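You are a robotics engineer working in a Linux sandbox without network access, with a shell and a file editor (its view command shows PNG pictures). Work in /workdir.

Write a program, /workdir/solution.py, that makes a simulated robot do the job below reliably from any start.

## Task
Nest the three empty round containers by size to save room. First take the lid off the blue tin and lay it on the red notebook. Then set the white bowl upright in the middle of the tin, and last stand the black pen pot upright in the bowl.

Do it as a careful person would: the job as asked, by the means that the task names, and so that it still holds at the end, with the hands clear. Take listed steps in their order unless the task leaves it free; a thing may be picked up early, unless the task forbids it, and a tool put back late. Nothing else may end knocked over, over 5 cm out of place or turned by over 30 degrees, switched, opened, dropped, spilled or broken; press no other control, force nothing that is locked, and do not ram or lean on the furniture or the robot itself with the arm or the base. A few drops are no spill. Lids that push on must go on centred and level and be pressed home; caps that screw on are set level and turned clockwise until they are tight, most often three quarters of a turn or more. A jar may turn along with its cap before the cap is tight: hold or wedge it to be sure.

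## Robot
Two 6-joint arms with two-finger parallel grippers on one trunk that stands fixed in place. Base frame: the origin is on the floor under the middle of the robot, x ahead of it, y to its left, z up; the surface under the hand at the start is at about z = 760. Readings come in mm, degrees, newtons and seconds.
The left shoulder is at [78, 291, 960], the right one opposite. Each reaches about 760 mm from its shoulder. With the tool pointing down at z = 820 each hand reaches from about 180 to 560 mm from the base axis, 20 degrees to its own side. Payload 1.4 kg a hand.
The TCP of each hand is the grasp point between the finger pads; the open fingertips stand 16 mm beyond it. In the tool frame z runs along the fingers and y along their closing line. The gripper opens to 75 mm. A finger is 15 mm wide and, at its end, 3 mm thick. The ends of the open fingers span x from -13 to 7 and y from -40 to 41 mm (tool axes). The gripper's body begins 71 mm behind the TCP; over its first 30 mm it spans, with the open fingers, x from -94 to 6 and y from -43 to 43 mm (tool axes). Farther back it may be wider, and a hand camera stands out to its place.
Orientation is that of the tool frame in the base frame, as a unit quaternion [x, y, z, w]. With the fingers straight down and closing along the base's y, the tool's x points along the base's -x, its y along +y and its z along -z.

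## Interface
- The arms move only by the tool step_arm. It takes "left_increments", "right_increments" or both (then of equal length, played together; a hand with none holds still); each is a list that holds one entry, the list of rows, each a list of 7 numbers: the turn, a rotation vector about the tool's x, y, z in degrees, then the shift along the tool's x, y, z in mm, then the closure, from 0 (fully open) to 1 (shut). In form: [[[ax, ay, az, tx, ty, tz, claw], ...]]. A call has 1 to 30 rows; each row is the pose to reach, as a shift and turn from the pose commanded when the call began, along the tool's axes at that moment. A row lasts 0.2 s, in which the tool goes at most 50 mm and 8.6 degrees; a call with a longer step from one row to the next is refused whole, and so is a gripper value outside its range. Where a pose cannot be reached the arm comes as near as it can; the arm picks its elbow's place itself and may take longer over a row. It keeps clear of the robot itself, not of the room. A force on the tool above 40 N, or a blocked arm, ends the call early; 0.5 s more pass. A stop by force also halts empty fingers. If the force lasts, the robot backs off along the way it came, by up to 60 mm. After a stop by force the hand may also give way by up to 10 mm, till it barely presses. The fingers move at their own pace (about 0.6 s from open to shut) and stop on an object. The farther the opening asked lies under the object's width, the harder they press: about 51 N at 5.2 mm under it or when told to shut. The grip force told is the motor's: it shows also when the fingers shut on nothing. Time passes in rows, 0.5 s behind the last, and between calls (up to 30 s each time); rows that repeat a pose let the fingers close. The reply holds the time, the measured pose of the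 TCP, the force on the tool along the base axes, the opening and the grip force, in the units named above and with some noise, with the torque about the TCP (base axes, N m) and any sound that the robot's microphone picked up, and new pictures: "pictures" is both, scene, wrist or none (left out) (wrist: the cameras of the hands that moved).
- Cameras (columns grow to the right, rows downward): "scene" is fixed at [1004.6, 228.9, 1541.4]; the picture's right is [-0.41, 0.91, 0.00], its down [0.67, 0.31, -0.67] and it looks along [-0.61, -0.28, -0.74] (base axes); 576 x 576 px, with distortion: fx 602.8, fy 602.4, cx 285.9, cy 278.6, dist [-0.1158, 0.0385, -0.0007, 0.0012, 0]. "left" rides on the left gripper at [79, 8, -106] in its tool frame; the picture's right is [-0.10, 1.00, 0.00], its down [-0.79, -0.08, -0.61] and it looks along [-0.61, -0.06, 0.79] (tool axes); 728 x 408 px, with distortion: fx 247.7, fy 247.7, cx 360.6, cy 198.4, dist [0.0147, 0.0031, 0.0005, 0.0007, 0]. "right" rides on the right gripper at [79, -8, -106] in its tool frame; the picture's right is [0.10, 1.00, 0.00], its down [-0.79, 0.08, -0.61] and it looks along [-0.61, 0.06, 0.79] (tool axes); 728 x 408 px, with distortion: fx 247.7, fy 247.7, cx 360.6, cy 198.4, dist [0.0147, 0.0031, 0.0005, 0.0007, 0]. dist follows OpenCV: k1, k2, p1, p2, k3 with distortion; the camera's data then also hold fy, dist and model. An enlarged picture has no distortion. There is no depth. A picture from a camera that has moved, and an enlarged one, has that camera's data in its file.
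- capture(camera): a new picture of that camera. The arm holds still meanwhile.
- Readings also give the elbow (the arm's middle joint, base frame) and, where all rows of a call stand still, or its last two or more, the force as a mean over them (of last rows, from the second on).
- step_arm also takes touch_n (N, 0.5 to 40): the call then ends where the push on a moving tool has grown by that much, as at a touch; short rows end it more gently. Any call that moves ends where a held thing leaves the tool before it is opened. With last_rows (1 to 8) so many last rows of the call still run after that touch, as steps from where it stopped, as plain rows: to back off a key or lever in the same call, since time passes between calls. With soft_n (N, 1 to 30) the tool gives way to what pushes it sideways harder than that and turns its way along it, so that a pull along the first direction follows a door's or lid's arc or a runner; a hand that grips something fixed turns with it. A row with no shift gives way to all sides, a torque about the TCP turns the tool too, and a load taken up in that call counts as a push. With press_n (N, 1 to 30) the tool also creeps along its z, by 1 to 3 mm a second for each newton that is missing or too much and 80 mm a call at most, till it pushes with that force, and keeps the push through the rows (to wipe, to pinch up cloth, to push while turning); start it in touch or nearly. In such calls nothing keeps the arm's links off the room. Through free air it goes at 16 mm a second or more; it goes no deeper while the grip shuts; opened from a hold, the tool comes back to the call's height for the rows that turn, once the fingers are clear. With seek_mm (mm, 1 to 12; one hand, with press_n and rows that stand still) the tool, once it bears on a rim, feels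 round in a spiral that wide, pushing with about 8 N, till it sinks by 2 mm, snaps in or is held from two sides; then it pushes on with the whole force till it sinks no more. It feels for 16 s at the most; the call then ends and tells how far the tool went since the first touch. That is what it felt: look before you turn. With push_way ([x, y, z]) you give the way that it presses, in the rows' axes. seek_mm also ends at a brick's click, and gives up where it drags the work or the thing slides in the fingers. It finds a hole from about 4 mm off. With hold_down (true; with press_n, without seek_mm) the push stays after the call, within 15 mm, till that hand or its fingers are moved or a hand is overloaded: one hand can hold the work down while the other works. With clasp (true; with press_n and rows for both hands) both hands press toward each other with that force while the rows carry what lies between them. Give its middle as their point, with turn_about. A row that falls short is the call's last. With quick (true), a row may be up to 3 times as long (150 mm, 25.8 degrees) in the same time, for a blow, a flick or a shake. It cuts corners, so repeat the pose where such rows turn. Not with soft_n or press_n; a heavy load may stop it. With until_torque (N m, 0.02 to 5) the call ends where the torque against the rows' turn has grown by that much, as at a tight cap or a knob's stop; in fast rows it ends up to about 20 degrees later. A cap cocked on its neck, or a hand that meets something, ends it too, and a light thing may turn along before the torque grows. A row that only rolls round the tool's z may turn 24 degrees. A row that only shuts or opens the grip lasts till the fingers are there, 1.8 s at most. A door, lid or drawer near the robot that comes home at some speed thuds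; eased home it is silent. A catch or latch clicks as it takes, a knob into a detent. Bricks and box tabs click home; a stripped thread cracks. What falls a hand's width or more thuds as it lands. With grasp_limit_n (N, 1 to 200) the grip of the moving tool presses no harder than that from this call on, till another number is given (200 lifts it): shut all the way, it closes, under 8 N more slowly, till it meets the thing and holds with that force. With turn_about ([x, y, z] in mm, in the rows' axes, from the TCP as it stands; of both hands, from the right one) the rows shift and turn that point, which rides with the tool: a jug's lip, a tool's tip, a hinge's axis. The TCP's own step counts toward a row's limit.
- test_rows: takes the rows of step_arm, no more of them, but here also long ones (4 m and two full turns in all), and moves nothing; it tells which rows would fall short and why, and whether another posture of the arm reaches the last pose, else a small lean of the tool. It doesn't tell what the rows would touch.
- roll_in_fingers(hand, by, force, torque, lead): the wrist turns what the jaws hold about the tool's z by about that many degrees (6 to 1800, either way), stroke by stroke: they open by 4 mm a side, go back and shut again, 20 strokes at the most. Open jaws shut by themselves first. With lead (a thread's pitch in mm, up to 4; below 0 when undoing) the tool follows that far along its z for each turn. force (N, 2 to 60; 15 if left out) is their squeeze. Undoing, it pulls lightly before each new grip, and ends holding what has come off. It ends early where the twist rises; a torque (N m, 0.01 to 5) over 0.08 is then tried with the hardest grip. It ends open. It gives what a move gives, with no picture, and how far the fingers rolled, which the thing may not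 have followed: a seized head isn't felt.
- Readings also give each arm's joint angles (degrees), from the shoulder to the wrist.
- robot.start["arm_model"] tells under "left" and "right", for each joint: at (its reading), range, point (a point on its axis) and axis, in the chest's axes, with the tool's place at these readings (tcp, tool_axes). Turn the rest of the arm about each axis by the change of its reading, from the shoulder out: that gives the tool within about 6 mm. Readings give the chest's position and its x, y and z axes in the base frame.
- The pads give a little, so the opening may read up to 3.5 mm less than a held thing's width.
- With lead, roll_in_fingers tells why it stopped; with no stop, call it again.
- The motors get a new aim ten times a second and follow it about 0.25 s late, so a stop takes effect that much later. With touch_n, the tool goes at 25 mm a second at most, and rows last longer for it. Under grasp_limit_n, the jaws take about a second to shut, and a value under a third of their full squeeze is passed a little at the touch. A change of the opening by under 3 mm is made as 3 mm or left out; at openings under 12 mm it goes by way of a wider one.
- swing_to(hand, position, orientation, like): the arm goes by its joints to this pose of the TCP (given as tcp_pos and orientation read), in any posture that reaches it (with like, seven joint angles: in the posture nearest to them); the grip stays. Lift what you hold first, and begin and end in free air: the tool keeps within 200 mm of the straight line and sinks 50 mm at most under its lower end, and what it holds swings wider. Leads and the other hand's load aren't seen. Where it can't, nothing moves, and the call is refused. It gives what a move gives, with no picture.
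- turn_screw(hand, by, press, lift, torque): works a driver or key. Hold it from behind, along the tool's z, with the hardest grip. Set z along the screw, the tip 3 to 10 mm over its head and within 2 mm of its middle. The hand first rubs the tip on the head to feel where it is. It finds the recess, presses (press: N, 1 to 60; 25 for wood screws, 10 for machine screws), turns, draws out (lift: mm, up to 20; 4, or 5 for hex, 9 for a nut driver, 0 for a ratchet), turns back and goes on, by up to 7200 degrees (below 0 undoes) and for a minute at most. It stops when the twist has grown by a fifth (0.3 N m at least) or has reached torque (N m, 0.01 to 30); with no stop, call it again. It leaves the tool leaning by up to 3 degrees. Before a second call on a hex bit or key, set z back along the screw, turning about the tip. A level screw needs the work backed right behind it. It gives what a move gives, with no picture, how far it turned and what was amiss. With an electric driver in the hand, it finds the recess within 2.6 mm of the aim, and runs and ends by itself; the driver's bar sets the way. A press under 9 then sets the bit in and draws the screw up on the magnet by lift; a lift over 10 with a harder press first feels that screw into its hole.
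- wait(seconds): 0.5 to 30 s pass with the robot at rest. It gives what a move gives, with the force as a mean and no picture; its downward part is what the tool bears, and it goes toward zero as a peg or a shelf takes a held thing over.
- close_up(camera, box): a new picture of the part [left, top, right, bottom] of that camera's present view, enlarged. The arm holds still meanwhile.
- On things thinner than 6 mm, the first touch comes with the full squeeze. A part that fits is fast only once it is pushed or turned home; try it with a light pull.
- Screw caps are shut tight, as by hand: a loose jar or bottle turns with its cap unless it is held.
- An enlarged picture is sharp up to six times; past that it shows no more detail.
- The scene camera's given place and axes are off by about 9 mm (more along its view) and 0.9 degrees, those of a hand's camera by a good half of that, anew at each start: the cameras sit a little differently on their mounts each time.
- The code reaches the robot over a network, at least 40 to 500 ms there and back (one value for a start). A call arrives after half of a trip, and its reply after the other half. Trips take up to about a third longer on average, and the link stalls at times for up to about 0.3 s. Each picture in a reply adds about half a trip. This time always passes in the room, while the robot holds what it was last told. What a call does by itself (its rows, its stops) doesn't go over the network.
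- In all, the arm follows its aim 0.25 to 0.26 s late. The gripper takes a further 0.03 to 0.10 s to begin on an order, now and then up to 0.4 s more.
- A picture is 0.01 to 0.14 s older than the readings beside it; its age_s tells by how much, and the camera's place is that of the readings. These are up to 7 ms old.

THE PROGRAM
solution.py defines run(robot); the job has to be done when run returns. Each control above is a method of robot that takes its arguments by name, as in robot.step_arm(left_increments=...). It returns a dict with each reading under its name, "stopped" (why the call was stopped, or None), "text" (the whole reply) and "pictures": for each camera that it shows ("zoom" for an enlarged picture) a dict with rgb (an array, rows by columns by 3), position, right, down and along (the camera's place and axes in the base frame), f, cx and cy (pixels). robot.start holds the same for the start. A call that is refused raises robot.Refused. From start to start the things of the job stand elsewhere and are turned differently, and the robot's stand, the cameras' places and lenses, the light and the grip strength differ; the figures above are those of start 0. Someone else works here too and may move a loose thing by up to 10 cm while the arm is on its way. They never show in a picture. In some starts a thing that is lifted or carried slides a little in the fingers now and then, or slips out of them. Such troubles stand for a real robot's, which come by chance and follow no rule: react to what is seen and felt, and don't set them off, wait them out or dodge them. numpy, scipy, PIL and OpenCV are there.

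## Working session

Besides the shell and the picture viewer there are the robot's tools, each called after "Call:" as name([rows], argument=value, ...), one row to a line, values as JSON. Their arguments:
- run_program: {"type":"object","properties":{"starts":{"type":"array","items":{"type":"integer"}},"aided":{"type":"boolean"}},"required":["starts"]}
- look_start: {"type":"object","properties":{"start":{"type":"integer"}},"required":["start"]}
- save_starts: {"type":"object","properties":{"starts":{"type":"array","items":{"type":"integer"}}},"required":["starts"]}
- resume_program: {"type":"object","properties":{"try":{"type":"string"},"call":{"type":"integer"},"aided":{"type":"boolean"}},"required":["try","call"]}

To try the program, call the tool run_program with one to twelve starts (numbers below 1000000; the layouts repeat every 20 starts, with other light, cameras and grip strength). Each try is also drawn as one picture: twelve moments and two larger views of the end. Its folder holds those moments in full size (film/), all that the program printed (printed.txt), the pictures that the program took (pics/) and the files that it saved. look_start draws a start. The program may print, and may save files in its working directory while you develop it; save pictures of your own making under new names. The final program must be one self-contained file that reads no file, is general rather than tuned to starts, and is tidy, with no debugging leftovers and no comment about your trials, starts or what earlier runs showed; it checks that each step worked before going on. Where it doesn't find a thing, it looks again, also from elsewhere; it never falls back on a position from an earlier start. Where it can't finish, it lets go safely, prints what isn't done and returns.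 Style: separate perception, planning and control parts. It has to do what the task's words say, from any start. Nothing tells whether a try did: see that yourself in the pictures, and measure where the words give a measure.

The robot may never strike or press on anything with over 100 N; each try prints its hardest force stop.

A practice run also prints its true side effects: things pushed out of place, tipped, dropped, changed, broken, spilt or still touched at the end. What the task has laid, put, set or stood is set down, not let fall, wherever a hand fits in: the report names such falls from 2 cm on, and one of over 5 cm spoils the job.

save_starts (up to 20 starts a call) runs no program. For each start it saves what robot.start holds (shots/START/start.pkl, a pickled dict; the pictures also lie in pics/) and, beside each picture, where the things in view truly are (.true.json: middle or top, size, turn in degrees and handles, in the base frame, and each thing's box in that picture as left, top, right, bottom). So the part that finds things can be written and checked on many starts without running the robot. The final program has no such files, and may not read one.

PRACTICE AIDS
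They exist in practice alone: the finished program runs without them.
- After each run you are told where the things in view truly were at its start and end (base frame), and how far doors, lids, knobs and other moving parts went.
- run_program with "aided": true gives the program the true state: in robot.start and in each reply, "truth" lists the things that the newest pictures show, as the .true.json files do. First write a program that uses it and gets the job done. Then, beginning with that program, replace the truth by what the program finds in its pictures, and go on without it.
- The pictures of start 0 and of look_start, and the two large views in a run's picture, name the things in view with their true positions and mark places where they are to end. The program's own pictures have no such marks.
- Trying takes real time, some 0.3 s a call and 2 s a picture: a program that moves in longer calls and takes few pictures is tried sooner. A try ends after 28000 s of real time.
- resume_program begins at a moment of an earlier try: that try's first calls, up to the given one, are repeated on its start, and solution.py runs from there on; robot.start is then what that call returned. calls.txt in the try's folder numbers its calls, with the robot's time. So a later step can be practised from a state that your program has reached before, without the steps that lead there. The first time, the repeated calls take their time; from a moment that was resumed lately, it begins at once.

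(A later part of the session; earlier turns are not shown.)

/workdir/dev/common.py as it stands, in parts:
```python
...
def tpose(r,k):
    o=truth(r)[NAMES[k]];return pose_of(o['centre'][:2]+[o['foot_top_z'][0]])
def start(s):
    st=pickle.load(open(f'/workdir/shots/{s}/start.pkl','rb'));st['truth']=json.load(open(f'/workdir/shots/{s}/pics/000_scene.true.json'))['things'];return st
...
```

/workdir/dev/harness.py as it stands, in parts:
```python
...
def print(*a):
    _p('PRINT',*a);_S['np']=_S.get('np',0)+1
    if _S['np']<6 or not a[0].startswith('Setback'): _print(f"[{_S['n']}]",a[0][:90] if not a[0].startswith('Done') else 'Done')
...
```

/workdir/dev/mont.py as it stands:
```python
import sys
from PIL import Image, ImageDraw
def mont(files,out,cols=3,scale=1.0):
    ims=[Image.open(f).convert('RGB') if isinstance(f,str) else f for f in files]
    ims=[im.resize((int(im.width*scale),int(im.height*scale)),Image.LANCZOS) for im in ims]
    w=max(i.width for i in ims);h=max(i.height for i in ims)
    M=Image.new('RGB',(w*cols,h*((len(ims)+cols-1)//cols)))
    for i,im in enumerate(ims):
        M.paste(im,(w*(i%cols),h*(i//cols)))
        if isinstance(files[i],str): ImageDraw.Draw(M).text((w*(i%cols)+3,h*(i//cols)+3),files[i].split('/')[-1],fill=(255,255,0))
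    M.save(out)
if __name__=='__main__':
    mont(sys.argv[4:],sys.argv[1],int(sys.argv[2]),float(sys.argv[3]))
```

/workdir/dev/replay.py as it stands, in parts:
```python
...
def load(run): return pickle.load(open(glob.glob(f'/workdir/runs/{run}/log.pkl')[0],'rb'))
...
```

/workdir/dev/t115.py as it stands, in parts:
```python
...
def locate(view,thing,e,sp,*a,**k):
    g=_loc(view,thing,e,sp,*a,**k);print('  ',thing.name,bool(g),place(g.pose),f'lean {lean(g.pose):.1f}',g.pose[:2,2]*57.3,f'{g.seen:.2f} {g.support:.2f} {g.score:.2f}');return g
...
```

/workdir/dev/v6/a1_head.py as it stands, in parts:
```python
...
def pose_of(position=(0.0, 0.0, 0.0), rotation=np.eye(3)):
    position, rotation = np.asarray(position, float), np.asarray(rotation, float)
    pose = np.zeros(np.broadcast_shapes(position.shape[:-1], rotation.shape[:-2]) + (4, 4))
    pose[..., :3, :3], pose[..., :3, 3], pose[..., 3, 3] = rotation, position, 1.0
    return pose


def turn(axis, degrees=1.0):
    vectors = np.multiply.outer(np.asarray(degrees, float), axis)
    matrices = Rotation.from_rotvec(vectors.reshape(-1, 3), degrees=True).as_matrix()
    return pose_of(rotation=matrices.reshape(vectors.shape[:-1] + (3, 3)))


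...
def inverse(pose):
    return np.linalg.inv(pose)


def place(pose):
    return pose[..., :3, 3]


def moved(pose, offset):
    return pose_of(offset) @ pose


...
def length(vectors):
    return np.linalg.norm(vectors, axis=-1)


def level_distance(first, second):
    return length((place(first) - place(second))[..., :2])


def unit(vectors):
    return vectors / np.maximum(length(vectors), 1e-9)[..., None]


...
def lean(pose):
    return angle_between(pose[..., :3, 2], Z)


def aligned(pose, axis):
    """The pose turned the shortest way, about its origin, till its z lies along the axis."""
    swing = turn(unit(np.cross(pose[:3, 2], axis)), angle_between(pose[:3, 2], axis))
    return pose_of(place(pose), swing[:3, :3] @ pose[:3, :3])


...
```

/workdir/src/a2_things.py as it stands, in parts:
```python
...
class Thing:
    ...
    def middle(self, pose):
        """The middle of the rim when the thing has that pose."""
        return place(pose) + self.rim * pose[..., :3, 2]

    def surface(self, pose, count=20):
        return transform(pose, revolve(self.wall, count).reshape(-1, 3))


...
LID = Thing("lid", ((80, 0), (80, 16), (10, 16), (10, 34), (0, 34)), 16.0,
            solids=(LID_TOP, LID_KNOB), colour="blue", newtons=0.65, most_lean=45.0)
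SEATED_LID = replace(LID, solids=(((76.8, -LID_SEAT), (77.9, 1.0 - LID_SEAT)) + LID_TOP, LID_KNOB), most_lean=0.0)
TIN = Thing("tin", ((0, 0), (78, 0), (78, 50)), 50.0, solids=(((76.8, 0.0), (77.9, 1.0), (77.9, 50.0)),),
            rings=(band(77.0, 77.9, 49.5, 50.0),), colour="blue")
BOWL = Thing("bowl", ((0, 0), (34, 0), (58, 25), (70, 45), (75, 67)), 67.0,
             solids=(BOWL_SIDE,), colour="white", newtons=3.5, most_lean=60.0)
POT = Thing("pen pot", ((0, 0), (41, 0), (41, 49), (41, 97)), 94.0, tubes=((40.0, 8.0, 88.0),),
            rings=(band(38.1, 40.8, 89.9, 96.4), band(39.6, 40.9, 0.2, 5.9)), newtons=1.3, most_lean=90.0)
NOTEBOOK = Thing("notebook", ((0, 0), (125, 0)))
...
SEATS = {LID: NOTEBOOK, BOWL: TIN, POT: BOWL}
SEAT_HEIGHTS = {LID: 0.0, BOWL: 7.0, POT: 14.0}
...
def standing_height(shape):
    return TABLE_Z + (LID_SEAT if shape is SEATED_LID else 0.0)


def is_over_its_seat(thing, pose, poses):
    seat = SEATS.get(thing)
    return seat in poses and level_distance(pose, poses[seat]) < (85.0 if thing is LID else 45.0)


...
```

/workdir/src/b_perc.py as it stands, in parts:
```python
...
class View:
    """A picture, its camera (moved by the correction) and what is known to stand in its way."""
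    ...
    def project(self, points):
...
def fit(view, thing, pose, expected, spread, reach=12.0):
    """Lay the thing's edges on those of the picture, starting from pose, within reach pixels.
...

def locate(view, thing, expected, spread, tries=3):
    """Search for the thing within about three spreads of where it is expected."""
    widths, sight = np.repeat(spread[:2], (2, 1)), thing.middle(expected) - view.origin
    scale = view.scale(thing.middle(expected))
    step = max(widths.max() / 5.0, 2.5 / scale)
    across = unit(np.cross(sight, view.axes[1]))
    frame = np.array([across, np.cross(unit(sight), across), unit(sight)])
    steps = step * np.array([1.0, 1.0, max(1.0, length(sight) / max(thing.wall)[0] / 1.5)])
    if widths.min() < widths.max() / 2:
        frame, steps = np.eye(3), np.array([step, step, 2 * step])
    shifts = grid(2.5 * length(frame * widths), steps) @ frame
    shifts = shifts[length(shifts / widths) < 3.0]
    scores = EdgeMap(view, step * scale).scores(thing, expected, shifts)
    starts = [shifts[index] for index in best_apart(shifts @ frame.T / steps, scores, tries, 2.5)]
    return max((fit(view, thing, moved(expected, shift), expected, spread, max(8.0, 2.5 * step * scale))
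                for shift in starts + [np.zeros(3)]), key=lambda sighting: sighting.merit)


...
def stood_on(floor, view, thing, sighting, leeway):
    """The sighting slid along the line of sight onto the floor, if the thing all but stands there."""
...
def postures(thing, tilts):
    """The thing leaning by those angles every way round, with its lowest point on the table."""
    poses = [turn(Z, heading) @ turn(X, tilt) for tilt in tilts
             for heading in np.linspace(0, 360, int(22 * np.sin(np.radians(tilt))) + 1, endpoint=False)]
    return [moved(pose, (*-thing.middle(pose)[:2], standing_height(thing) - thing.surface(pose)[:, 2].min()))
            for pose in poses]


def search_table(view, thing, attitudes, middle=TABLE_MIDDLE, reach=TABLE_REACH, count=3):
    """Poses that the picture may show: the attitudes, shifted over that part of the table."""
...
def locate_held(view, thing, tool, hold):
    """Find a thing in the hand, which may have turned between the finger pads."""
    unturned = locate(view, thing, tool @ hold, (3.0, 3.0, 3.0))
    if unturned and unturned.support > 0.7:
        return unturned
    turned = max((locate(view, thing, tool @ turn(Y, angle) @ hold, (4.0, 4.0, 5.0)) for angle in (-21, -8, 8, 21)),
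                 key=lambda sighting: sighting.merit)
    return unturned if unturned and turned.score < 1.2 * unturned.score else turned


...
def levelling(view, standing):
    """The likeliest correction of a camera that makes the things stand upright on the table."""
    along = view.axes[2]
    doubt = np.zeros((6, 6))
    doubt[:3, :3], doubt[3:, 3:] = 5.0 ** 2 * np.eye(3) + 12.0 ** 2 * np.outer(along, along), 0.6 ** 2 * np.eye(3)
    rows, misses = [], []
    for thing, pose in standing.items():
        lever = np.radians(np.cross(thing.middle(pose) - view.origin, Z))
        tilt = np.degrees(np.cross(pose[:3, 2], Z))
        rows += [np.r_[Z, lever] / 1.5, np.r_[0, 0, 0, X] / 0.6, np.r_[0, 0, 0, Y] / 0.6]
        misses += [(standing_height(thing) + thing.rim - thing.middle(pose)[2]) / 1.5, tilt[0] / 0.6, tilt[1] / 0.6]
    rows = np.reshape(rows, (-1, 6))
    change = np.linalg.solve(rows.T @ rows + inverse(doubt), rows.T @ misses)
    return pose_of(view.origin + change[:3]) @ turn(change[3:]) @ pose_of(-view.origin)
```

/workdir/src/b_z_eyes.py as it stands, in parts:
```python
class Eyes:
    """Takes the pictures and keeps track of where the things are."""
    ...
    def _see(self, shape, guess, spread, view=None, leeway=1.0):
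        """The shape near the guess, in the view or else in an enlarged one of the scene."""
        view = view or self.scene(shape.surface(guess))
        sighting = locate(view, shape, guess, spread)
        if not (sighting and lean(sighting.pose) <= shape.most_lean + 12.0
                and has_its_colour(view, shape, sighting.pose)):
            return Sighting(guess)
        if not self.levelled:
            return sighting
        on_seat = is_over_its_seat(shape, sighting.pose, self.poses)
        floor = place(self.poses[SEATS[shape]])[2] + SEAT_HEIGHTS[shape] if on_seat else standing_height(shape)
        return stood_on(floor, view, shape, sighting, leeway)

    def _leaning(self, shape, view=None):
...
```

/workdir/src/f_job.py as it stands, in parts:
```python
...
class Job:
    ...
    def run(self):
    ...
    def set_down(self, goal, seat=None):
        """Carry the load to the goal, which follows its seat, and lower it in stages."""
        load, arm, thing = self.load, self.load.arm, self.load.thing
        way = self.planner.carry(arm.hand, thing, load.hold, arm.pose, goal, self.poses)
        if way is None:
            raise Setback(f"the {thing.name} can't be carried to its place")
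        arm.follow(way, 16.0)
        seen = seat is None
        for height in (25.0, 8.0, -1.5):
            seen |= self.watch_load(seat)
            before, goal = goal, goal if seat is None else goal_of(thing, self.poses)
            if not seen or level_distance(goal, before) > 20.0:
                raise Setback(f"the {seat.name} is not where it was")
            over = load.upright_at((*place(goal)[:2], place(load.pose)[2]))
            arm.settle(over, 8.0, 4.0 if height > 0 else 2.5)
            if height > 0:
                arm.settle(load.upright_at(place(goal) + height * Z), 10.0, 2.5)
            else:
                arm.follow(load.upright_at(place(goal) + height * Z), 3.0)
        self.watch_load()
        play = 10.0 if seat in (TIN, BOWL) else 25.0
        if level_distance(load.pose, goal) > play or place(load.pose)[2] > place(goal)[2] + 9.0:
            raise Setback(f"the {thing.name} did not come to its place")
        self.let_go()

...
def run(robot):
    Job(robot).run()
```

View /tmp/a.png

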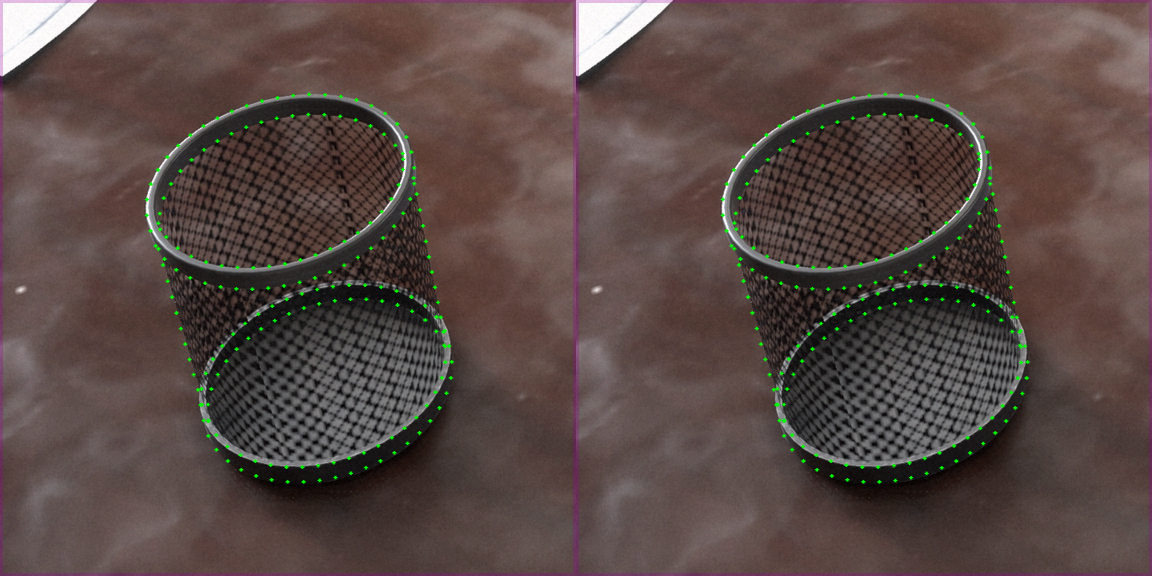

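```bash
cd /workdir/dev; ls ../runs | tr '\n' ' '; nproc; cat > lev_collect.py <<'EOF'
from common import *
import os,re
from multiprocessing import Pool
def pic(p):
    d=json.load(open(p+'.json'));d['rgb']=cv2.imread(p+'.png')[...,::-1].copy();return d
def job(run):
    cv2.setNumThreads(1)
    s=int(run.split('start')[1])%20;st=start(s)
    names=sorted(p[:-4] for p in glob.glob(run+'/pics/*.png') if not os.path.basename(p).startswith('000'))
    first=[]
    for n in names:
        if n.endswith(('left','right')): break
        first.append(n)
    scenes=[n for n in first if n.endswith('scene')]
    if not scenes: return run,None
    v0=View(pic(scenes[0]));out={}
    for th in (SEATED_LID,BOWL,POT):
        tp=tpose(st,th);tp[2,3]=standing_height(th)
        gs=search_table(v0,th,postures(th,[0.0]))
        gs=[g for g in gs if level_distance(g,tp)<70]
        if not gs: continue
        g=gs[0];best=None
        for n in first:
            if n.endswith('zoom'):
                v=View(pic(n));d=length(v.project(th.surface(g)).mean(0)-v.size/2)
                if best is None or d<best[0]: best=d,n
        if best and best[0]<60: out[th.name]=(best[1],g)
    return run,dict(first=out,scene=scenes[0],names=names)
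if __name__=='__main__':
    runs=sorted(r for r in glob.glob('/workdir/runs/0*') if int(os.path.basename(r)[:3])>=8)
    with Pool(4) as p: res=dict(p.map(job,runs))
    pickle.dump(res,open('/tmp/lev.pkl','wb'))
    print({os.path.basename(r):len(v['first']) if v else None for r,v in res.items()})
EOF
time python3 lev_collect.py
```

```text
002_start0 003_start0 004_start0 004_start1 004_start10 004_start11 004_start14 004_start18 004_start19 004_start2 004_start4 004_start5 004_start7 005_start0 005_start1 005_start11 005_start18 005_start19 005_start2 005_start5 005_start7 006_start1 007_start1 008_start0 008_start10 008_start11 008_start12 008_start2 008_start3 008_start4 008_start5 008_start6 008_start7 008_start8 008_start9 009_start4 009_start7 010_start7 011_start12 011_start7 012_start10 012_start13 012_start14 012_start15 012_start16 012_start17 012_start18 012_start19 012_start2 012_start5 013_start0 013_start16 013_start17 013_start18 013_start3 014_start1 014_start4 014_start6 014_start8 015_start1 015_start13 015_start4 015_start6 015_start8 016_start1 017_start10 017_start13 017_start2 017_start4 017_start8 017_start9 018_start100 018_start101 018_start102 018_start103 018_start104 018_start105 018_start106 018_start107 018_start108 018_start109 019_start110 019_start111 019_start112 019_start113 019_start114 019_start115 019_start116 019_start117 019_start118 019_start119 2
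{'008_start0': 3, '008_start10': 3, '008_start11': 3, '008_start12': 3, '008_start2': 3, '008_start3': 3, '008_start4': 3, '008_start5': 3, '008_start6': 3, '008_start7': 3, '008_start8': 3, '008_start9': 3, '009_start4': None, '009_start7': None, '010_start7': None, '011_start12': 3, '011_start7': 3, '012_start10': 3, '012_start13': 3, '012_start14': 3, '012_start15': 3, '012_start16': 3, '012_start17': 3, '012_start18': 3, '012_start19': 3, '012_start2': 3, '012_start5': 3, '013_start0': 3, '013_start16': 3, '013_start17': 3, '013_start18': 3, '013_start3': 3, '014_start1': 3, '014_start4': 3, '014_start6': 3, '014_start8': 3, '015_start1': 3, '015_start13': 3, '015_start4': 3, '015_start6': 3, '015_start8': 3, '016_start1': 0, '017_start10': 1, '017_start13': 3, '017_start2': 3, '017_start4': 3, '017_start8': 3, '017_start9': 2, '018_start100': 3, '018_start101': 3, '018_start102': 3, '018_start103': 3, '018_start104': 3, '018_start105': 3, '018_start106': 3, '018_start107': 3, '018_start108': 3, '018_start109': 3, '019_start110': 3, '019_start111': 3, '019_start112': 2, '019_start113': 3, '019_start114': 3, '019_start115': 3, '019_start116': 3, '019_start117': 3, '019_start118': 3, '019_start119': 3}
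real	1m4.072s
user	1m59.512s
sys	0m4.553s
```

```bash
cd /workdir/dev; cat > lev_fit.py <<'EOF'
from common import *
import os
from multiprocessing import Pool
from lev_collect import pic
TH={'lid':SEATED_LID,'bowl':BOWL,'pen pot':POT}
def job(a):
    cv2.setNumThreads(1)
    run,d=a;out={};rng=np.random.default_rng(1)
    for name,(n,g) in d['first'].items():
        v=View(pic(n));th=TH[name];s=unit(th.middle(g)-v.origin);r=[]
        for k in range(8):
            e=moved(g,np.r_[rng.normal(0,2,2),0]*(k>0)+s*(0,0,0,0,-15,15,-30,30)[k])
            x=locate(v,th,e,Eyes.UNSURE);r.append((x.pose,x.support,x.score,bool(x)))
        out[name]=r,s
    return run,out
if __name__=='__main__':
    res=pickle.load(open('/tmp/lev.pkl','rb'));seen=set();jobs=[]
    for r,d in res.items():
        s=r.split('start')[1]
        if d and len(d['first'])>=2 and s not in seen: seen.add(s);jobs.append((r,d))
    with Pool(2) as p: out=dict(p.map(job,jobs))
    pickle.dump(out,open(sys.argv[1],'wb'))
    for r,o in out.items():
        line=os.path.basename(r)
        for name,(rs,s) in o.items():
            b=max(rs,key=lambda x:x[2])
            line+=f' | {name[:4]} z {place(b[0])[2]-standing_height(TH[name]):5.1f} t {b[0][:2,2]*57.3} {b[1]:.2f} {b[2]:.2f} bad '+','.join(f'{k}:{(place(x[0])-place(b[0]))@s:.0f}/{x[1]:.2f}' for k,x in enumerate(rs) if length(place(x[0])-place(b[0]))>4)
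        print(line)
EOF
time python3 lev_fit.py /tmp/levfit.pkl
```

```text
008_start0 | lid z  18.8 t [-0.2  0.9] 0.98 1.97 bad  | bowl z  14.9 t [0.6 0.4] 0.97 2.07 bad  | pen  z  14.4 t [1.2 2.3] 0.66 0.75 bad 
008_start10 | lid z  12.5 t [-0.4  0.9] 0.89 1.90 bad  | bowl z  11.6 t [-0.7  0.6] 0.89 2.09 bad  | pen  z   9.2 t [-0.2  1. ] 0.75 0.95 bad 
008_start11 | lid z  18.2 t [-0.2  0.6] 0.99 1.93 bad  | bowl z  13.5 t [0.6 0.2] 0.95 1.86 bad  | pen  z  20.1 t [-0.1  0.7] 0.76 0.78 bad 
008_start12 | lid z  19.3 t [1.  0.6] 0.88 1.84 bad  | bowl z  13.3 t [2.  0.6] 0.91 2.09 bad  | pen  z  15.1 t [0.8 0.6] 0.74 0.69 bad 0:8/0.62,1:8/0.63,2:8/0.63,3:8/0.63,5:9/0.64,6:8/0.63,7:9/0.63
008_start2 | lid z   8.3 t [0.3 0.6] 1.00 2.14 bad  | bowl z   7.6 t [0. 1.] 1.00 2.59 bad  | pen  z   4.8 t [ 1.  -0.7] 0.70 0.70 bad 
008_start3 | lid z   5.3 t [0.2 0.4] 0.94 2.03 bad  | bowl z   6.1 t [-0.1 -0.2] 0.99 2.43 bad  | pen  z   4.1 t [0.2 0.4] 0.72 0.88 bad 
008_start4 | lid z   8.3 t [-0.1 -0.3] 0.96 2.08 bad  | bowl z   9.8 t [ 0.4 -0.2] 0.89 1.94 bad  | pen  z   8.9 t [-0.2 -0.1] 0.77 0.84 bad 
008_start5 | lid z   4.3 t [-0.1 -0.6] 0.98 2.07 bad  | bowl z   4.2 t [1.1 0. ] 0.85 2.06 bad  | pen  z   0.5 t [1.1 0.9] 0.61 0.74 bad 
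008_start6 | lid z  -9.3 t [-0.7  0. ] 1.00 2.09 bad  | bowl z  -8.3 t [0.1 0.1] 1.00 2.55 bad  | pen  z  -6.0 t [-0.9 -0.3] 0.71 0.88 bad 2:9/0.64,3:9/0.66
008_start7 | lid z  -1.9 t [0.5 0.1] 1.00 2.05 bad  | bowl z  -2.4 t [ 0.5 -0.4] 1.00 2.66 bad  | pen  z  -2.6 t [0.6 0.3] 0.74 0.80 bad 7:43/0.49
008_start8 | lid z   1.4 t [-0.4  0.1] 0.93 2.00 bad  | bowl z   4.8 t [-0.8 -0.1] 0.99 2.34 bad  | pen  z   0.5 t [-0.2  0.2] 0.75 0.90 bad 
008_start9 | lid z  25.9 t [1.1 0.2] 0.93 1.88 bad  | bowl z  29.6 t [ 0.9 -0.2] 1.00 2.42 bad  | pen  z  23.0 t [1. 0.] 0.73 0.88 bad 
012_start13 | lid z -12.3 t [-0.8 -0. ] 0.95 2.06 bad  | bowl z -11.0 t [0.1 0.4] 1.00 2.31 bad  | pen  z -10.6 t [-0.9 -0.2] 0.73 0.85 bad 
012_start14 | lid z   7.1 t [0.  0.1] 0.97 2.04 bad  | bowl z  10.0 t [-0.2  0.7] 0.95 2.19 bad  | pen  z   5.7 t [-0.2 -0. ] 0.70 0.83 bad 
012_start15 | lid z  11.8 t [0.1 0.6] 0.96 1.56 bad  | bowl z  10.9 t [ 0.2 -0.2] 0.94 2.14 bad  | pen  z  10.2 t [0.3 0.3] 0.63 0.86 bad 0:12/0.63,1:13/0.63,2:13/0.63,3:12/0.63,7:35/0.51
012_start16 | lid z  -2.5 t [-0.3 -0.1] 0.96 1.96 bad  | bowl z   1.1 t [-0.9 -0.2] 0.87 1.90 bad  | pen  z  -2.3 t [-0.3 -0.2] 0.72 0.83 bad 
012_start17 | lid z   8.7 t [-0.1  0.6] 0.97 2.03 bad  | bowl z   8.2 t [-0.  -0.1] 0.94 2.04 bad  | pen  z   8.7 t [-0.2  0.5] 0.73 0.83 bad 
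012_start18 | lid z -17.2 t [ 0.8 -0.2] 0.97 1.76 bad  | bowl z -17.6 t [ 0.8 -0.9] 1.00 2.46 bad  | pen  z -21.1 t [ 0.7 -0.1] 0.71 1.00 bad 
012_start19 | lid z  -5.6 t [ 0.3 -0.8] 0.98 2.01 bad  | bowl z  -4.8 t [ 1.5 -1. ] 1.00 2.55 bad  | pen  z  -5.8 t [ 1.  -0.3] 0.89 1.12 bad 
014_start1 | lid z   5.1 t [-1.2  0.3] 0.94 2.03 bad  | bowl z   2.9 t [-1.3 -0.1] 0.99 2.49 bad  | pen  z   8.7 t [-1.3  0.2] 0.71 0.76 bad 
018_start100 | lid z  -1.6 t [-0.1  0.5] 0.93 1.92 bad  | bowl z  -2.0 t [0.2 0. ] 0.96 2.14 bad  | pen  z  -1.5 t [0.1 0.3] 0.73 0.91 bad 7:27/0.51
018_start101 | lid z  -2.0 t [0.4 0.1] 1.00 2.05 bad  | bowl z  -4.3 t [ 1.  -0.3] 0.93 2.15 bad  | pen  z  -2.8 t [0.3 0.2] 0.75 0.68 bad 
018_start102 | lid z   0.4 t [ 0.3 -0.3] 0.99 2.11 bad  | bowl z  -0.1 t [0.7 0.4] 1.00 2.49 bad  | pen  z  -1.3 t [ 0.  -0.3] 0.75 0.71 bad 0:6/0.61,3:8/0.61,5:8/0.60,7:10/0.65
018_start103 | lid z  -0.8 t [ 0.6 -0.1] 0.98 2.14 bad  | bowl z  -4.8 t [ 1.2 -0.7] 1.00 2.51 bad  | pen  z  -5.3 t [ 0.5 -0.2] 0.71 0.87 bad 
018_start104 | lid z  -2.6 t [-0.7  0.8] 0.97 1.93 bad  | bowl z  -2.3 t [-0.4  0.2] 1.00 2.32 bad  | pen  z   0.1 t [-0.5  0.8] 0.68 0.94 bad 
018_start105 | lid z  17.7 t [-0.1 -0.2] 1.00 1.93 bad  | bowl z  16.2 t [1.4 0.2] 1.00 2.38 bad  | pen  z  18.1 t [ 0.1 -0.5] 0.73 0.72 bad 0:12/0.62,2:11/0.61,3:12/0.60,4:11/0.61,5:11/0.60,7:12/0.60
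018_start106 | lid z   7.8 t [-0.5 -0.1] 1.00 2.18 bad  | bowl z   8.2 t [ 0.4 -0.1] 1.00 2.67 bad  | pen  z  10.5 t [-0.7 -0.5] 0.72 0.78 bad 2:4/0.65,3:4/0.64,5:9/0.60,7:8/0.62
018_start107 | lid z -15.0 t [-0.5 -0.2] 1.00 2.06 bad  | bowl z -15.2 t [ 0.8 -0.1] 1.00 2.45 bad  | pen  z -14.8 t [1.3 0.1] 0.75 0.70 bad 
018_start108 | lid z -12.3 t [-0.2 -0.7] 0.97 2.23 bad  | bowl z  -7.6 t [-0.6 -1.2] 1.00 2.62 bad  | pen  z -13.4 t [-0.2 -0.8] 0.78 0.88 bad 
018_start109 | lid z   5.8 t [ 1.2 -0.5] 0.93 1.95 bad  | bowl z   7.1 t [ 1.6 -0.8] 0.80 1.88 bad  | pen  z   5.1 t [ 1.  -0.5] 0.75 0.79 bad 
019_start110 | lid z   2.5 t [-0.3  0.8] 0.97 1.97 bad  | bowl z  -0.8 t [-0.   0.2] 1.00 2.43 bad  | pen  z   2.7 t [-0.4  0.6] 0.70 0.72 bad 7:18/0.55
019_start111 | lid z -19.2 t [-0.8 -0.7] 0.94 1.97 bad  | bowl z -14.3 t [-0.3 -0.5] 0.84 1.98 bad  | pen  z -17.6 t [-0.7 -0.7] 0.69 0.69 bad 
019_start112 | lid z   0.8 t [-0.6  0.3] 0.80 1.81 bad  | bowl z   0.7 t [0.2 0.3] 1.00 2.40 bad 
019_start113 | lid z  -9.2 t [-0.4 -0.5] 0.99 2.02 bad  | bowl z  -9.5 t [0.9 0.5] 1.00 2.51 bad  | pen  z -12.0 t [1.3 0.4] 0.66 0.77 bad 
019_start114 | lid z  -5.5 t [-0.5  0.8] 1.00 2.03 bad  | bowl z  -7.3 t [-0.6  1.9] 0.95 2.45 bad  | pen  z -12.0 t [1.1 2.1] 0.59 0.68 bad 
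019_start115 | lid z  20.1 t [0.6 1.3] 0.93 1.93 bad  | bowl z  13.5 t [0.9 0.9] 1.00 2.27 bad  | pen  z  18.9 t [0.7 1.4] 0.70 0.79 bad 0:36/0.58,3:36/0.56,4:7/0.56,7:36/0.57
019_start116 | lid z  -4.6 t [-0.4 -0.9] 0.93 2.05 bad  | bowl z   2.1 t [-0.9 -1.1] 1.00 2.54 bad  | pen  z  -8.8 t [-0.2 -0.8] 0.75 0.85 bad 
019_start117 | lid z  -5.6 t [0.3 0.1] 0.93 1.91 bad  | bowl z  -8.6 t [-0.1  0.5] 0.94 2.25 bad  | pen  z -13.8 t [0.3 0.2] 0.69 0.65 bad 
019_start118 | lid z  11.6 t [0.2 0.4] 0.99 2.06 bad  | bowl z   6.7 t [ 1.7 -0. ] 1.00 2.46 bad  | pen  z   7.9 t [1.2 0.9] 0.82 0.92 bad 
019_start119 | lid z -21.3 t [-1.2 -0.4] 0.99 1.73 bad  | bowl z -23.6 t [-0.  -0.3] 0.97 2.33 bad  | pen  z -18.7 t [-0.5 -0.4] 0.80 0.82 bad 
real	2m19.861s
user	4m13.632s
sys	0m17.192s
```

```bash
cd /workdir/runs/019_start118; sed -n '45,165p' calls.txt | awk '{printf "%s:%s:%s ",$1,$2,substr($4,1,2)}'; echo; ls pics/*left.png | xargs -n1 basename | tr '\n' ' '; python3 - <<'EOF'
import cv2,numpy as np,glob,json
names=sorted(glob.glob('pics/*_left.png'))[1:13]
ims=[]
for n in names:
    im=cv2.imread(n);im=cv2.resize(im,(546,306));cv2.putText(im,n[5:8],(4,16),0,0.6,(0,255,255),2);ims.append(im)
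    print(n,json.load(open(n[:-4]+'.json'))['position'])
cv2.imwrite('/tmp/a.png',np.vstack([np.hstack(ims[i:i+3]) for i in range(0,12,3)]))
EOF
```

```text
45:73.1:cl 46:73.7:cl 47:74.1:cl 48:74.8:ca 49:79.3:st 50:83.3:st 51:83.5:ca 52:86.2:st 53:86.3:ca 54:88.0:st 55:89.2:st 56:93.7:st 57:98.2:st 58:98.3:cl 59:98.8:cl 60:99.4:cl 61:99.8:cl 62:100.5:ca 63:101.1:cl 64:106.5:cl 65:107.0:cl 66:107.4:cl 67:107.9:cl 68:108.3:cl 69:108.8:cl 70:109.3:cl 71:114.0:st 72:118.1:st 73:118.2:ca 74:122.4:st 75:122.5:ca 76:127.0:st 77:130.3:st 78:130.4:ca 79:133.9:st 80:137.2:st 81:140.5:st 82:143.7:st 83:147.0:st 84:148.4:st 85:152.5:st 86:157.2:st 87:161.8:st 88:162.0:cl 89:162.4:cl 90:163.0:cl 91:163.4:cl 92:164.1:ca 93:168.7:st 94:172.9:st 95:173.1:ca 96:176.8:st 97:180.1:st 98:183.3:st 99:186.6:st 100:186.7:ca 101:190.8:st 102:194.1:st 103:197.4:st 104:200.8:st 105:204.0:st 106:207.4:st 107:207.5:ca 108:209.2:st 109:212.6:st 110:217.5:st 111:222.4:st 112:222.5:cl 113:223.0:cl 114:223.6:cl 115:224.1:cl 116:224.7:ca 117:229.2:st 118:233.2:st 119:233.4:ca 120:237.1:st 121:240.5:st 122:243.7:st 123:247.0:st 124:247.1:ca 125:251.5:st 126:254.7:st 127:254.9:ca 128:258.4:st 129:259.8:st 130:264.2:st 131:268.9:st 132:273.6:st 133:273.7:cl 134:274.2:cl 135:274.7:cl 136:275.2:cl 137:275.9:ca 138:280.1:st 139:284.0:st 140:284.2:ca 141:287.7:st 142:290.9:st 143:294.3:st 144:294.4:ca 145:297.5:st 146:297.6:ca 147:301.1:st 148:303.0:st 149:305.2:st 150:308.5:st 151:308.6:ca 152:309.0:cl 153:314.7:st 154:320.0:st 155:320.1:ca 156:320.5:cl 157:324.5:st 158:327.3:st 159:327.5:ca 160:328.0:cl 161:330.4:st 162:330.6:ca 163:330.9:cl 164:334.0:st 165:334.1:ca 
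000_left.png 063_left.png 065_left.png 089_left.png 092_left.png 096_left.png 117_left.png 123_left.png 132_left.png 145_left.png 151_left.png 155_left.png 169_left.png 174_left.png 176_left.png 182_left.png 186_left.png 191_left.png 194_left.png 197_left.png pics/063_left.png [513.0, 178.3, 968.5]
pics/065_left.png [541.8, 139.7, 895.1]
pics/089_left.png [541.0, 75.8, 871.2]
pics/092_left.png [614.4, 81.1, 821.5]
pics/096_left.png [623.0, 71.4, 785.5]
pics/117_left.png [583.7, 182.8, 906.4]
pics/123_left.png [622.7, 126.5, 840.8]
pics/132_left.png [630.9, 129.7, 799.6]
pics/145_left.png [529.9, 91.7, 898.8]
pics/151_left.png [596.2, 93.0, 839.8]
pics/155_left.png [605.0, 82.7, 801.9]
pics/169_left.png [519.9, 104.7, 890.8]
```

View /tmp/a.png

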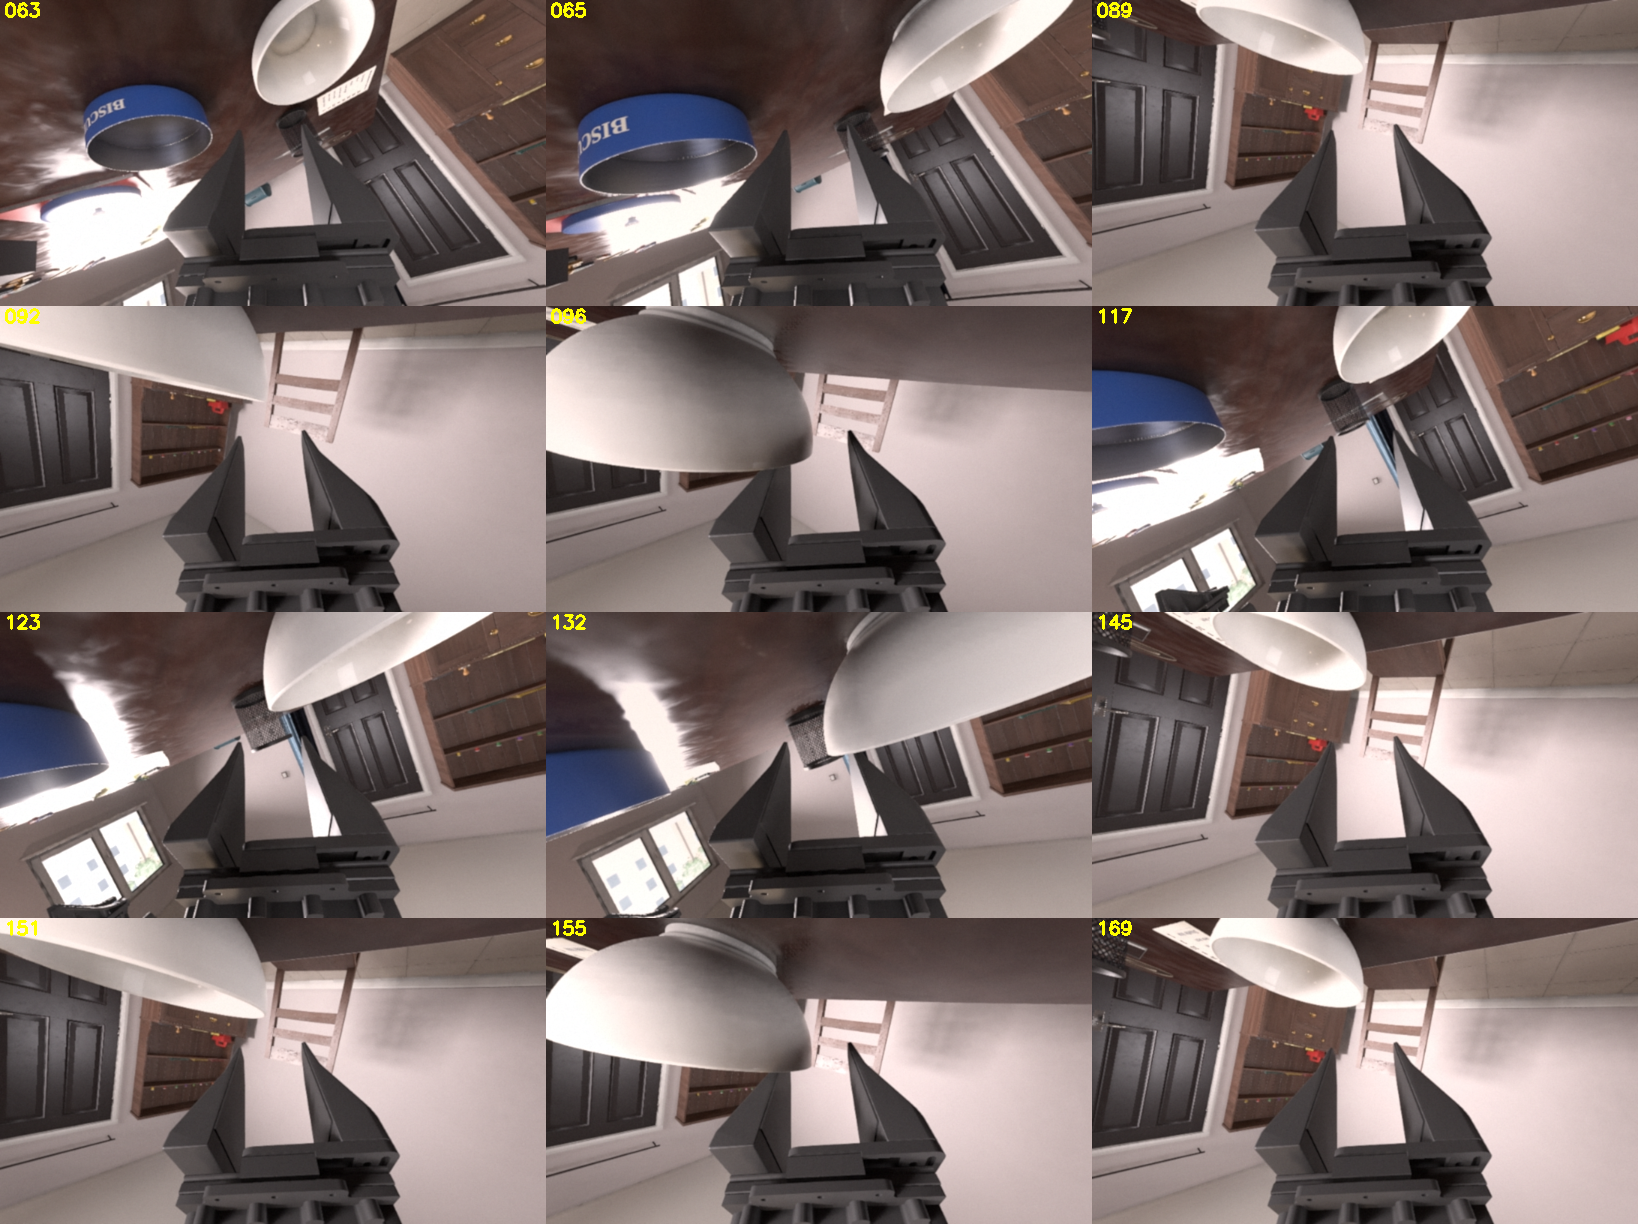

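```bash
cd /workdir; python3 - <<'EOF'
def rep(path, old, new):
    s = open(path).read()
    assert s.count(old) == 1, (path, old)
    open(path, 'w').write(s.replace(old, new))
rep('src/b_perc.py',
'''    return max((fit(view, thing, moved(expected, shift), expected, spread, max(8.0, 2.5 * step * scale))
                for shift in starts + [np.zeros(3)]), key=lambda sighting: sighting.merit)
''',
'''    best = best_of(fit(view, thing, moved(expected, shift), expected, spread, max(8.0, 2.5 * step * scale))
                   for shift in starts + [np.zeros(3)])
    return at_best_range(view, thing, best, expected, spread) if best and best.support < 0.7 else best
''')
rep('src/b_perc.py',
'''def locate(view, thing, expected, spread, tries=3):
''',
'''def best_of(sightings):
    return max(sightings, key=lambda sighting: sighting.merit)


def at_best_range(view, thing, sighting, expected, spread):
    """Fit anew from nearer and farther, since edges that run close together can hold a fit at a wrong range."""
    sight = thing.middle(sighting.pose) - view.origin
    starts = [aligned(moved(sighting.pose, share * sight), expected[:3, 2]) for share in (-0.035, -0.012, 0.012, 0.035)]
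    return best_of([sighting] + [fit(view, thing, start, expected, spread, 8.0) for start in starts])


def locate(view, thing, expected, spread, tries=3):
''')
rep('src/b_perc.py',
'''    turned = max((locate(view, thing, tool @ turn(Y, angle) @ hold, (4.0, 4.0, 5.0)) for angle in (-21, -8, 8, 21)),
                 key=lambda sighting: sighting.merit)
''',
'''    turned = best_of(locate(view, thing, tool @ turn(Y, angle) @ hold, (4.0, 4.0, 5.0)) for angle in (-21, -8, 8, 21))
''')
EOF
cd dev; time python3 lev_fit.py /tmp/levfit2.pkl | sed 's/ | lid.*| pen//' | awk '{print}' | grep -v 'bad $'
```

```text
008_start12  z  15.1 t [0.8 0.6] 0.74 0.69 bad 0:8/0.62,1:8/0.63,2:8/0.63,3:8/0.63,5:9/0.64,6:8/0.63,7:9/0.63
008_start5  z   3.7 t [-0.3 -0.7] 0.70 0.77 bad 5:5/0.62,6:5/0.61,7:8/0.64
008_start6  z  -6.0 t [-0.9 -0.3] 0.71 0.88 bad 2:9/0.65,3:9/0.66
008_start7  z  -2.6 t [0.6 0.3] 0.74 0.80 bad 7:43/0.49
012_start15  z   9.6 t [0.1 0.5] 0.65 0.87 bad 7:34/0.51
018_start100  z  -1.5 t [0.1 0.3] 0.73 0.91 bad 7:27/0.51
018_start102  z  -1.3 t [ 0.  -0.3] 0.75 0.71 bad 5:8/0.60
018_start105  z  18.1 t [ 0.1 -0.5] 0.73 0.72 bad 5:11/0.60,7:12/0.60
018_start106  z  10.5 t [-0.7 -0.5] 0.72 0.78 bad 5:4/0.62,7:8/0.62
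019_start110  z   2.7 t [-0.4  0.6] 0.71 0.72 bad 7:18/0.55
019_start114  z  -2.1 t [-0.6  0.8] 0.74 0.83 bad 1:11/0.62,2:12/0.63,3:13/0.59,4:11/0.62,5:13/0.59,6:11/0.60,7:13/0.58
019_start115  z  19.0 t [0.6 1.4] 0.70 0.79 bad 4:-4/0.56
real	2m30.493s
user	4m39.087s
sys	0m18.056s
```

```bash
cd /workdir/dev; cat > lev_lid.py <<'EOF'
from common import *
import os
from multiprocessing import Pool
from lev_collect import pic
def job(a):
    cv2.setNumThreads(1)
    run,d=a;st=start(int(run.split('start')[1])%20)
    nb=tpose(st,NOTEBOOK);nb[2,3]=773
    fits=pickle.load(open('/tmp/levfit.pkl','rb'))[run]
    off=place(fits['lid'][0][0][0])-place(tpose(st,LID))
    e=moved(nb,off);best=None
    zs=[n for n in d['names'] if n.endswith('zoom')]
    zs=[n for n in zs if n.endswith('056_zoom')] if '115' in run else zs[-6:]
    for n in zs:
        v=View(pic(n));dd=length(v.project(LID.surface(e)).mean(0)-v.size/2)
        if best is None or dd<best[0]: best=dd,v
    g=locate(best[1],LID,e,(20,14,3.5))
    return run,(g.pose,g.support,g.score)
if __name__=='__main__':
    res=pickle.load(open('/tmp/lev.pkl','rb'));fits=pickle.load(open('/tmp/levfit.pkl','rb'))
    with Pool(2) as p: out=dict(p.map(job,[(r,res[r]) for r in fits]))
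    pickle.dump(out,open('/tmp/levlid.pkl','wb'))
    print([(os.path.basename(r)[9:],round(float(o[1]),2)) for r,o in out.items()])
EOF
python3 lev_lid.py
cat > lev_eval.py <<'EOF'
from common import *
import os
from lev_collect import pic
TH={'lid':SEATED_LID,'bowl':BOWL,'pen pot':POT}
res=pickle.load(open('/tmp/lev.pkl','rb'));lids=pickle.load(open('/tmp/levlid.pkl','rb'))
views={r:View(pic(res[r]['scene'])) for r in lids}
def lev(view,S,sig):
    along=view.axes[2];doubt=np.zeros((6,6))
    doubt[:3,:3],doubt[3:,3:]=25*np.eye(3)+144*np.outer(along,along),0.36*np.eye(3)
    rows,misses=[],[]
    for thing,(pose,sup,sc,_) in S.items():
        a,b=sig(thing,sup,sc)
        lever=np.radians(np.cross(thing.middle(pose)-view.origin,Z));tilt=np.degrees(np.cross(pose[:3,2],Z))
        rows+=[np.r_[Z,lever]/a,np.r_[0,0,0,X]/b,np.r_[0,0,0,Y]/b]
        misses+=[(standing_height(thing)+thing.rim-thing.middle(pose)[2])/a,tilt[0]/b,tilt[1]/b]
    rows=np.array(rows);c=np.linalg.solve(rows.T@rows+inverse(doubt),rows.T@misses)
    return pose_of(view.origin+c[:3])@turn(c[3:])@pose_of(-view.origin)
def ev(name,sig,f):
    fits=pickle.load(open(f,'rb'));E=[];N=[]
    for r,o in fits.items():
        if lids[r][1]<0.75: continue
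        for k in range(8):
            S={TH[n]:rs[k] for n,(rs,s) in o.items() if rs[k][3]}
            E.append(place(lev(views[r],S,sig)@lids[r][0])[2]-773);N.append(os.path.basename(r)[9:])
    E=np.array(E);i=np.argsort(-abs(E));print(f'{name:28s} mean {E.mean():.1f} sd {E.std():.1f} worst',list(dict.fromkeys(f'{N[j]}:{E[j]:.0f}' for j in i[:30]))[:6])
for f in ('/tmp/levfit.pkl','/tmp/levfit2.pkl'):
    ev('old',lambda t,s,c:(1.5,0.6),f)
    ev('sup',lambda t,s,c:np.array((1.5,0.6))*0.45/(s-0.5),f)
    ev('sup tilt.3',lambda t,s,c:np.array((1.5,0.3))*0.45/(s-0.5),f)
    ev('sup^4',lambda t,s,c:np.array((1.5,0.4))/s**4,f)
    ev('sup^3',lambda t,s,c:np.array((1.5,0.4))/s**3,f)
    ev('by thing',lambda t,s,c:np.array({SEATED_LID:(1.2,0.2),BOWL:(1.5,0.6),POT:(1.5,0.3)}[t])*0.45/(s-0.5),f)
    ev('no pot',lambda t,s,c:np.array({SEATED_LID:(1.2,0.2),BOWL:(1.5,0.6),POT:(150,30)}[t]),f)
EOF
python3 lev_eval.py
```

```text
[('0', 0.95), ('10', 0.96), ('11', 0.88), ('12', 0.94), ('2', 0.99), ('3', 0.95), ('4', 0.98), ('5', 0.42), ('6', 0.96), ('7', 0.98), ('8', 0.95), ('9', 0.96), ('13', 0.94), ('14', 0.96), ('15', 0.94), ('16', 0.94), ('17', 0.96), ('18', 0.79), ('19', 0.99), ('1', 0.96), ('100', 0.85), ('101', 1.0), ('102', 0.96), ('103', 0.95), ('104', 0.95), ('105', 0.96), ('106', 0.95), ('107', 0.95), ('108', 0.95), ('109', 0.99), ('110', 0.95), ('111', 0.97), ('112', 0.96), ('113', 0.95), ('114', 0.96), ('115', 0.91), ('116', 0.96), ('117', 0.9), ('118', 0.95), ('119', 0.98)]
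old                          mean -0.0 sd 2.7 worst ['115:17', '10:-9', '10:-8', '106:-4', '119:-4', '114:4']
sup                          mean -0.4 sd 2.0 worst ['10:-10', '10:-9', '119:-4', '105:-3', '115:3', '115:2']
sup tilt.3                   mean -0.5 sd 2.0 worst ['10:-10', '119:-3', '105:-3', '113:-3']
sup^4                        mean -0.5 sd 2.1 worst ['10:-10', '119:-4', '119:-3', '105:-3', '113:-3']
sup^3                        mean -0.5 sd 2.1 worst ['10:-10', '119:-4', '119:-3', '115:3', '105:-3', '113:-3']
by thing                     mean -0.4 sd 1.8 worst ['10:-11', '10:-10', '119:-3', '119:-2', '15:-2', '109:1']
no pot                       mean -0.4 sd 2.0 worst ['10:-11', '119:-3', '15:-3', '15:-2', '119:-2', '109:2']
old                          mean -0.2 sd 2.1 worst ['10:-9', '10:-8', '119:-4', '106:-4', '114:4', '2:3']
sup                          mean -0.4 sd 2.0 worst ['10:-10', '10:-9', '119:-4', '105:-3', '2:2', '113:-2']
sup tilt.3                   mean -0.5 sd 2.0 worst ['10:-10', '119:-3', '113:-3', '105:-3']
sup^4                        mean -0.5 sd 2.1 worst ['10:-10', '119:-4', '119:-3', '105:-3', '113:-3']
sup^3                        mean -0.5 sd 2.0 worst ['10:-10', '119:-4', '119:-3', '105:-3', '113:-3']
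by thing                     mean -0.4 sd 1.8 worst ['10:-11', '10:-10', '119:-3', '119:-2', '15:-2', '109:1']
no pot                       mean -0.4 sd 2.0 worst ['10:-11', '119:-3', '15:-3', '15:-2', '119:-2', '109:2']
```

```bash
cd /workdir; python3 - <<'EOF'
def rep(path, old, new):
    s = open(path).read()
    assert s.count(old) == 1, (path, old)
    open(path, 'w').write(s.replace(old, new))
rep('src/b_perc.py',
'''    """The likeliest correction of a camera that makes the things stand upright on the table."""
''',
'''    """The likeliest correction of a camera that makes the things stand upright on the table.

    A thing with a solid outline is measured far better than one of wire mesh, and counts more.
    """
''')
rep('src/b_perc.py',
'''        rows += [np.r_[Z, lever] / 1.5, np.r_[0, 0, 0, X] / 0.6, np.r_[0, 0, 0, Y] / 0.6]
        misses += [(standing_height(thing) + thing.rim - thing.middle(pose)[2]) / 1.5, tilt[0] / 0.6, tilt[1] / 0.6]
''',
'''        errors = np.array([1.5, 0.4, 0.4]) * (1.0 if thing.solids else 4.0)
        rows += list(np.array([np.r_[Z, lever], np.r_[0, 0, 0, X], np.r_[0, 0, 0, Y]]) / errors[:, None])
        misses += list(np.r_[standing_height(thing) + thing.rim - thing.middle(pose)[2], tilt[:2]] / errors)
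''')
rep('src/b_z_eyes.py',
'''        on_seat = is_over_its_seat(shape, sighting.pose, self.poses)
        floor = place(self.poses[SEATS[shape]])[2] + SEAT_HEIGHTS[shape] if on_seat else standing_height(shape)
        return stood_on(floor, view, shape, sighting, leeway)
''',
'''        if not is_over_its_seat(shape, sighting.pose, self.poses):
            return stood_on(standing_height(shape), view, shape, sighting, leeway)
        floor = place(self.poses[SEATS[shape]])[2] + SEAT_HEIGHTS[shape]
        return stood_on(floor, view, shape, sighting, max(leeway, 2.0) if lean(sighting.pose) < 4.0 else leeway)
''')
rep('src/f_job.py',
'''        play = 10.0 if seat in (TIN, BOWL) else 25.0
        if level_distance(load.pose, goal) > play or place(load.pose)[2] > place(goal)[2] + 9.0:
''',
'''        aside, above = 10.0 if seat in (TIN, BOWL) else 25.0, 16.0 if load.setbacks else 9.0
        if level_distance(load.pose, goal) > aside or place(load.pose)[2] > place(goal)[2] + above:
''')
EOF
cd dev; cat >> lev_eval.py <<'EOF'
print()
for f in ('/tmp/levfit.pkl','/tmp/levfit2.pkl'):
    ev('new',lambda t,s,c:np.array((1.5,0.4))*(1 if t.solids else 4),f)
    ev('new3',lambda t,s,c:np.array((1.5,0.4))*(1 if t.solids else 3),f)
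EOF
python3 lev_eval.py | tail -4; python3 t115.py | tail -7; grep -n "Done\|PRINT\|survey" ../runs/008_start10/trace.txt | tail -3; ./build.sh
```

```text
new                          mean -0.5 sd 2.1 worst ['10:-10', '119:-4', '119:-3', '115:3', '105:-3', '113:-3']
new3                         mean -0.4 sd 2.1 worst ['10:-10', '115:4', '119:-4', '119:-3', '105:-3', '113:-3']
new                          mean -0.5 sd 2.1 worst ['10:-10', '119:-4', '119:-3', '105:-3', '113:-3']
new3                         mean -0.5 sd 2.1 worst ['10:-10', '119:-4', '119:-3', '105:-3', '113:-3']
   pen pot False [ 169.7 -406.5  786.3] lean 2.6 [1.1 2.4] 1.00 0.14 0.19
level {'lid': array([454.4, -86.3, 816.1]), 'bowl': array([528.5, 184. , 773.6]), 'pen pot': array([ 660.8, -237.1,  778.9])} [ 1.  -0.7  0. ] [[-6.  -1.6 -6.3]]
{'tin': array([455. , -77.8, 760. ]), 'lid': array([455. , -77.8, 796. ]), 'bowl': array([531. , 193.4, 760. ]), 'pen pot': array([ 663.2, -226.6,  760. ]), 'notebook': array([ 332., -364.,  773.])}
   lid True [ 329.7 -365.   773.4] lean 0.4 [0.1 0.4] 1.00 0.91 1.79
   lid True [ 329.6 -365.1  773.4] lean 0.4 [0.1 0.4] 1.00 0.90 1.77
   lid True [ 329.6 -365.1  773.3] lean 0.4 [0.1 0.4] 1.00 0.91 1.79
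   tin True [454.  -79.1 758.5] lean 0.4 [0.4 0.1] 1.00 0.84 1.77
733:[620 809s]   survey []tin [ 400.3 -120.5  760. ] 0.0; lid [ 291.7 -405.9  775.3] 0.8; bowl [ 400.7 -121.8  767. ] 0.0; pen pot [ 391.7 -128.7  775. ] 0.9; notebook [ 260. -408.  773.] 0.0;
783:[660 862s]   survey []tin [ 400.3 -120.5  760. ] 0.0; lid [ 292.7 -404.7  776. ] 0.8; bowl [ 400.8 -121.8  767. ] 0.0; pen pot [ 392.4 -128.3  775.6] 1.2; notebook [ 260. -408.  773.] 0.0;
832:[695 909s]   survey []tin [ 400.4 -120.4  760. ] 0.0; lid [ 291.7 -405.9  775.3] 0.8; bowl [ 400.8 -121.8  767. ] 0.0; pen pot [ 392.4 -128.3  775.6] 1.1; notebook [ 260. -408.  773.] 0.0;
1619 solution.py
```

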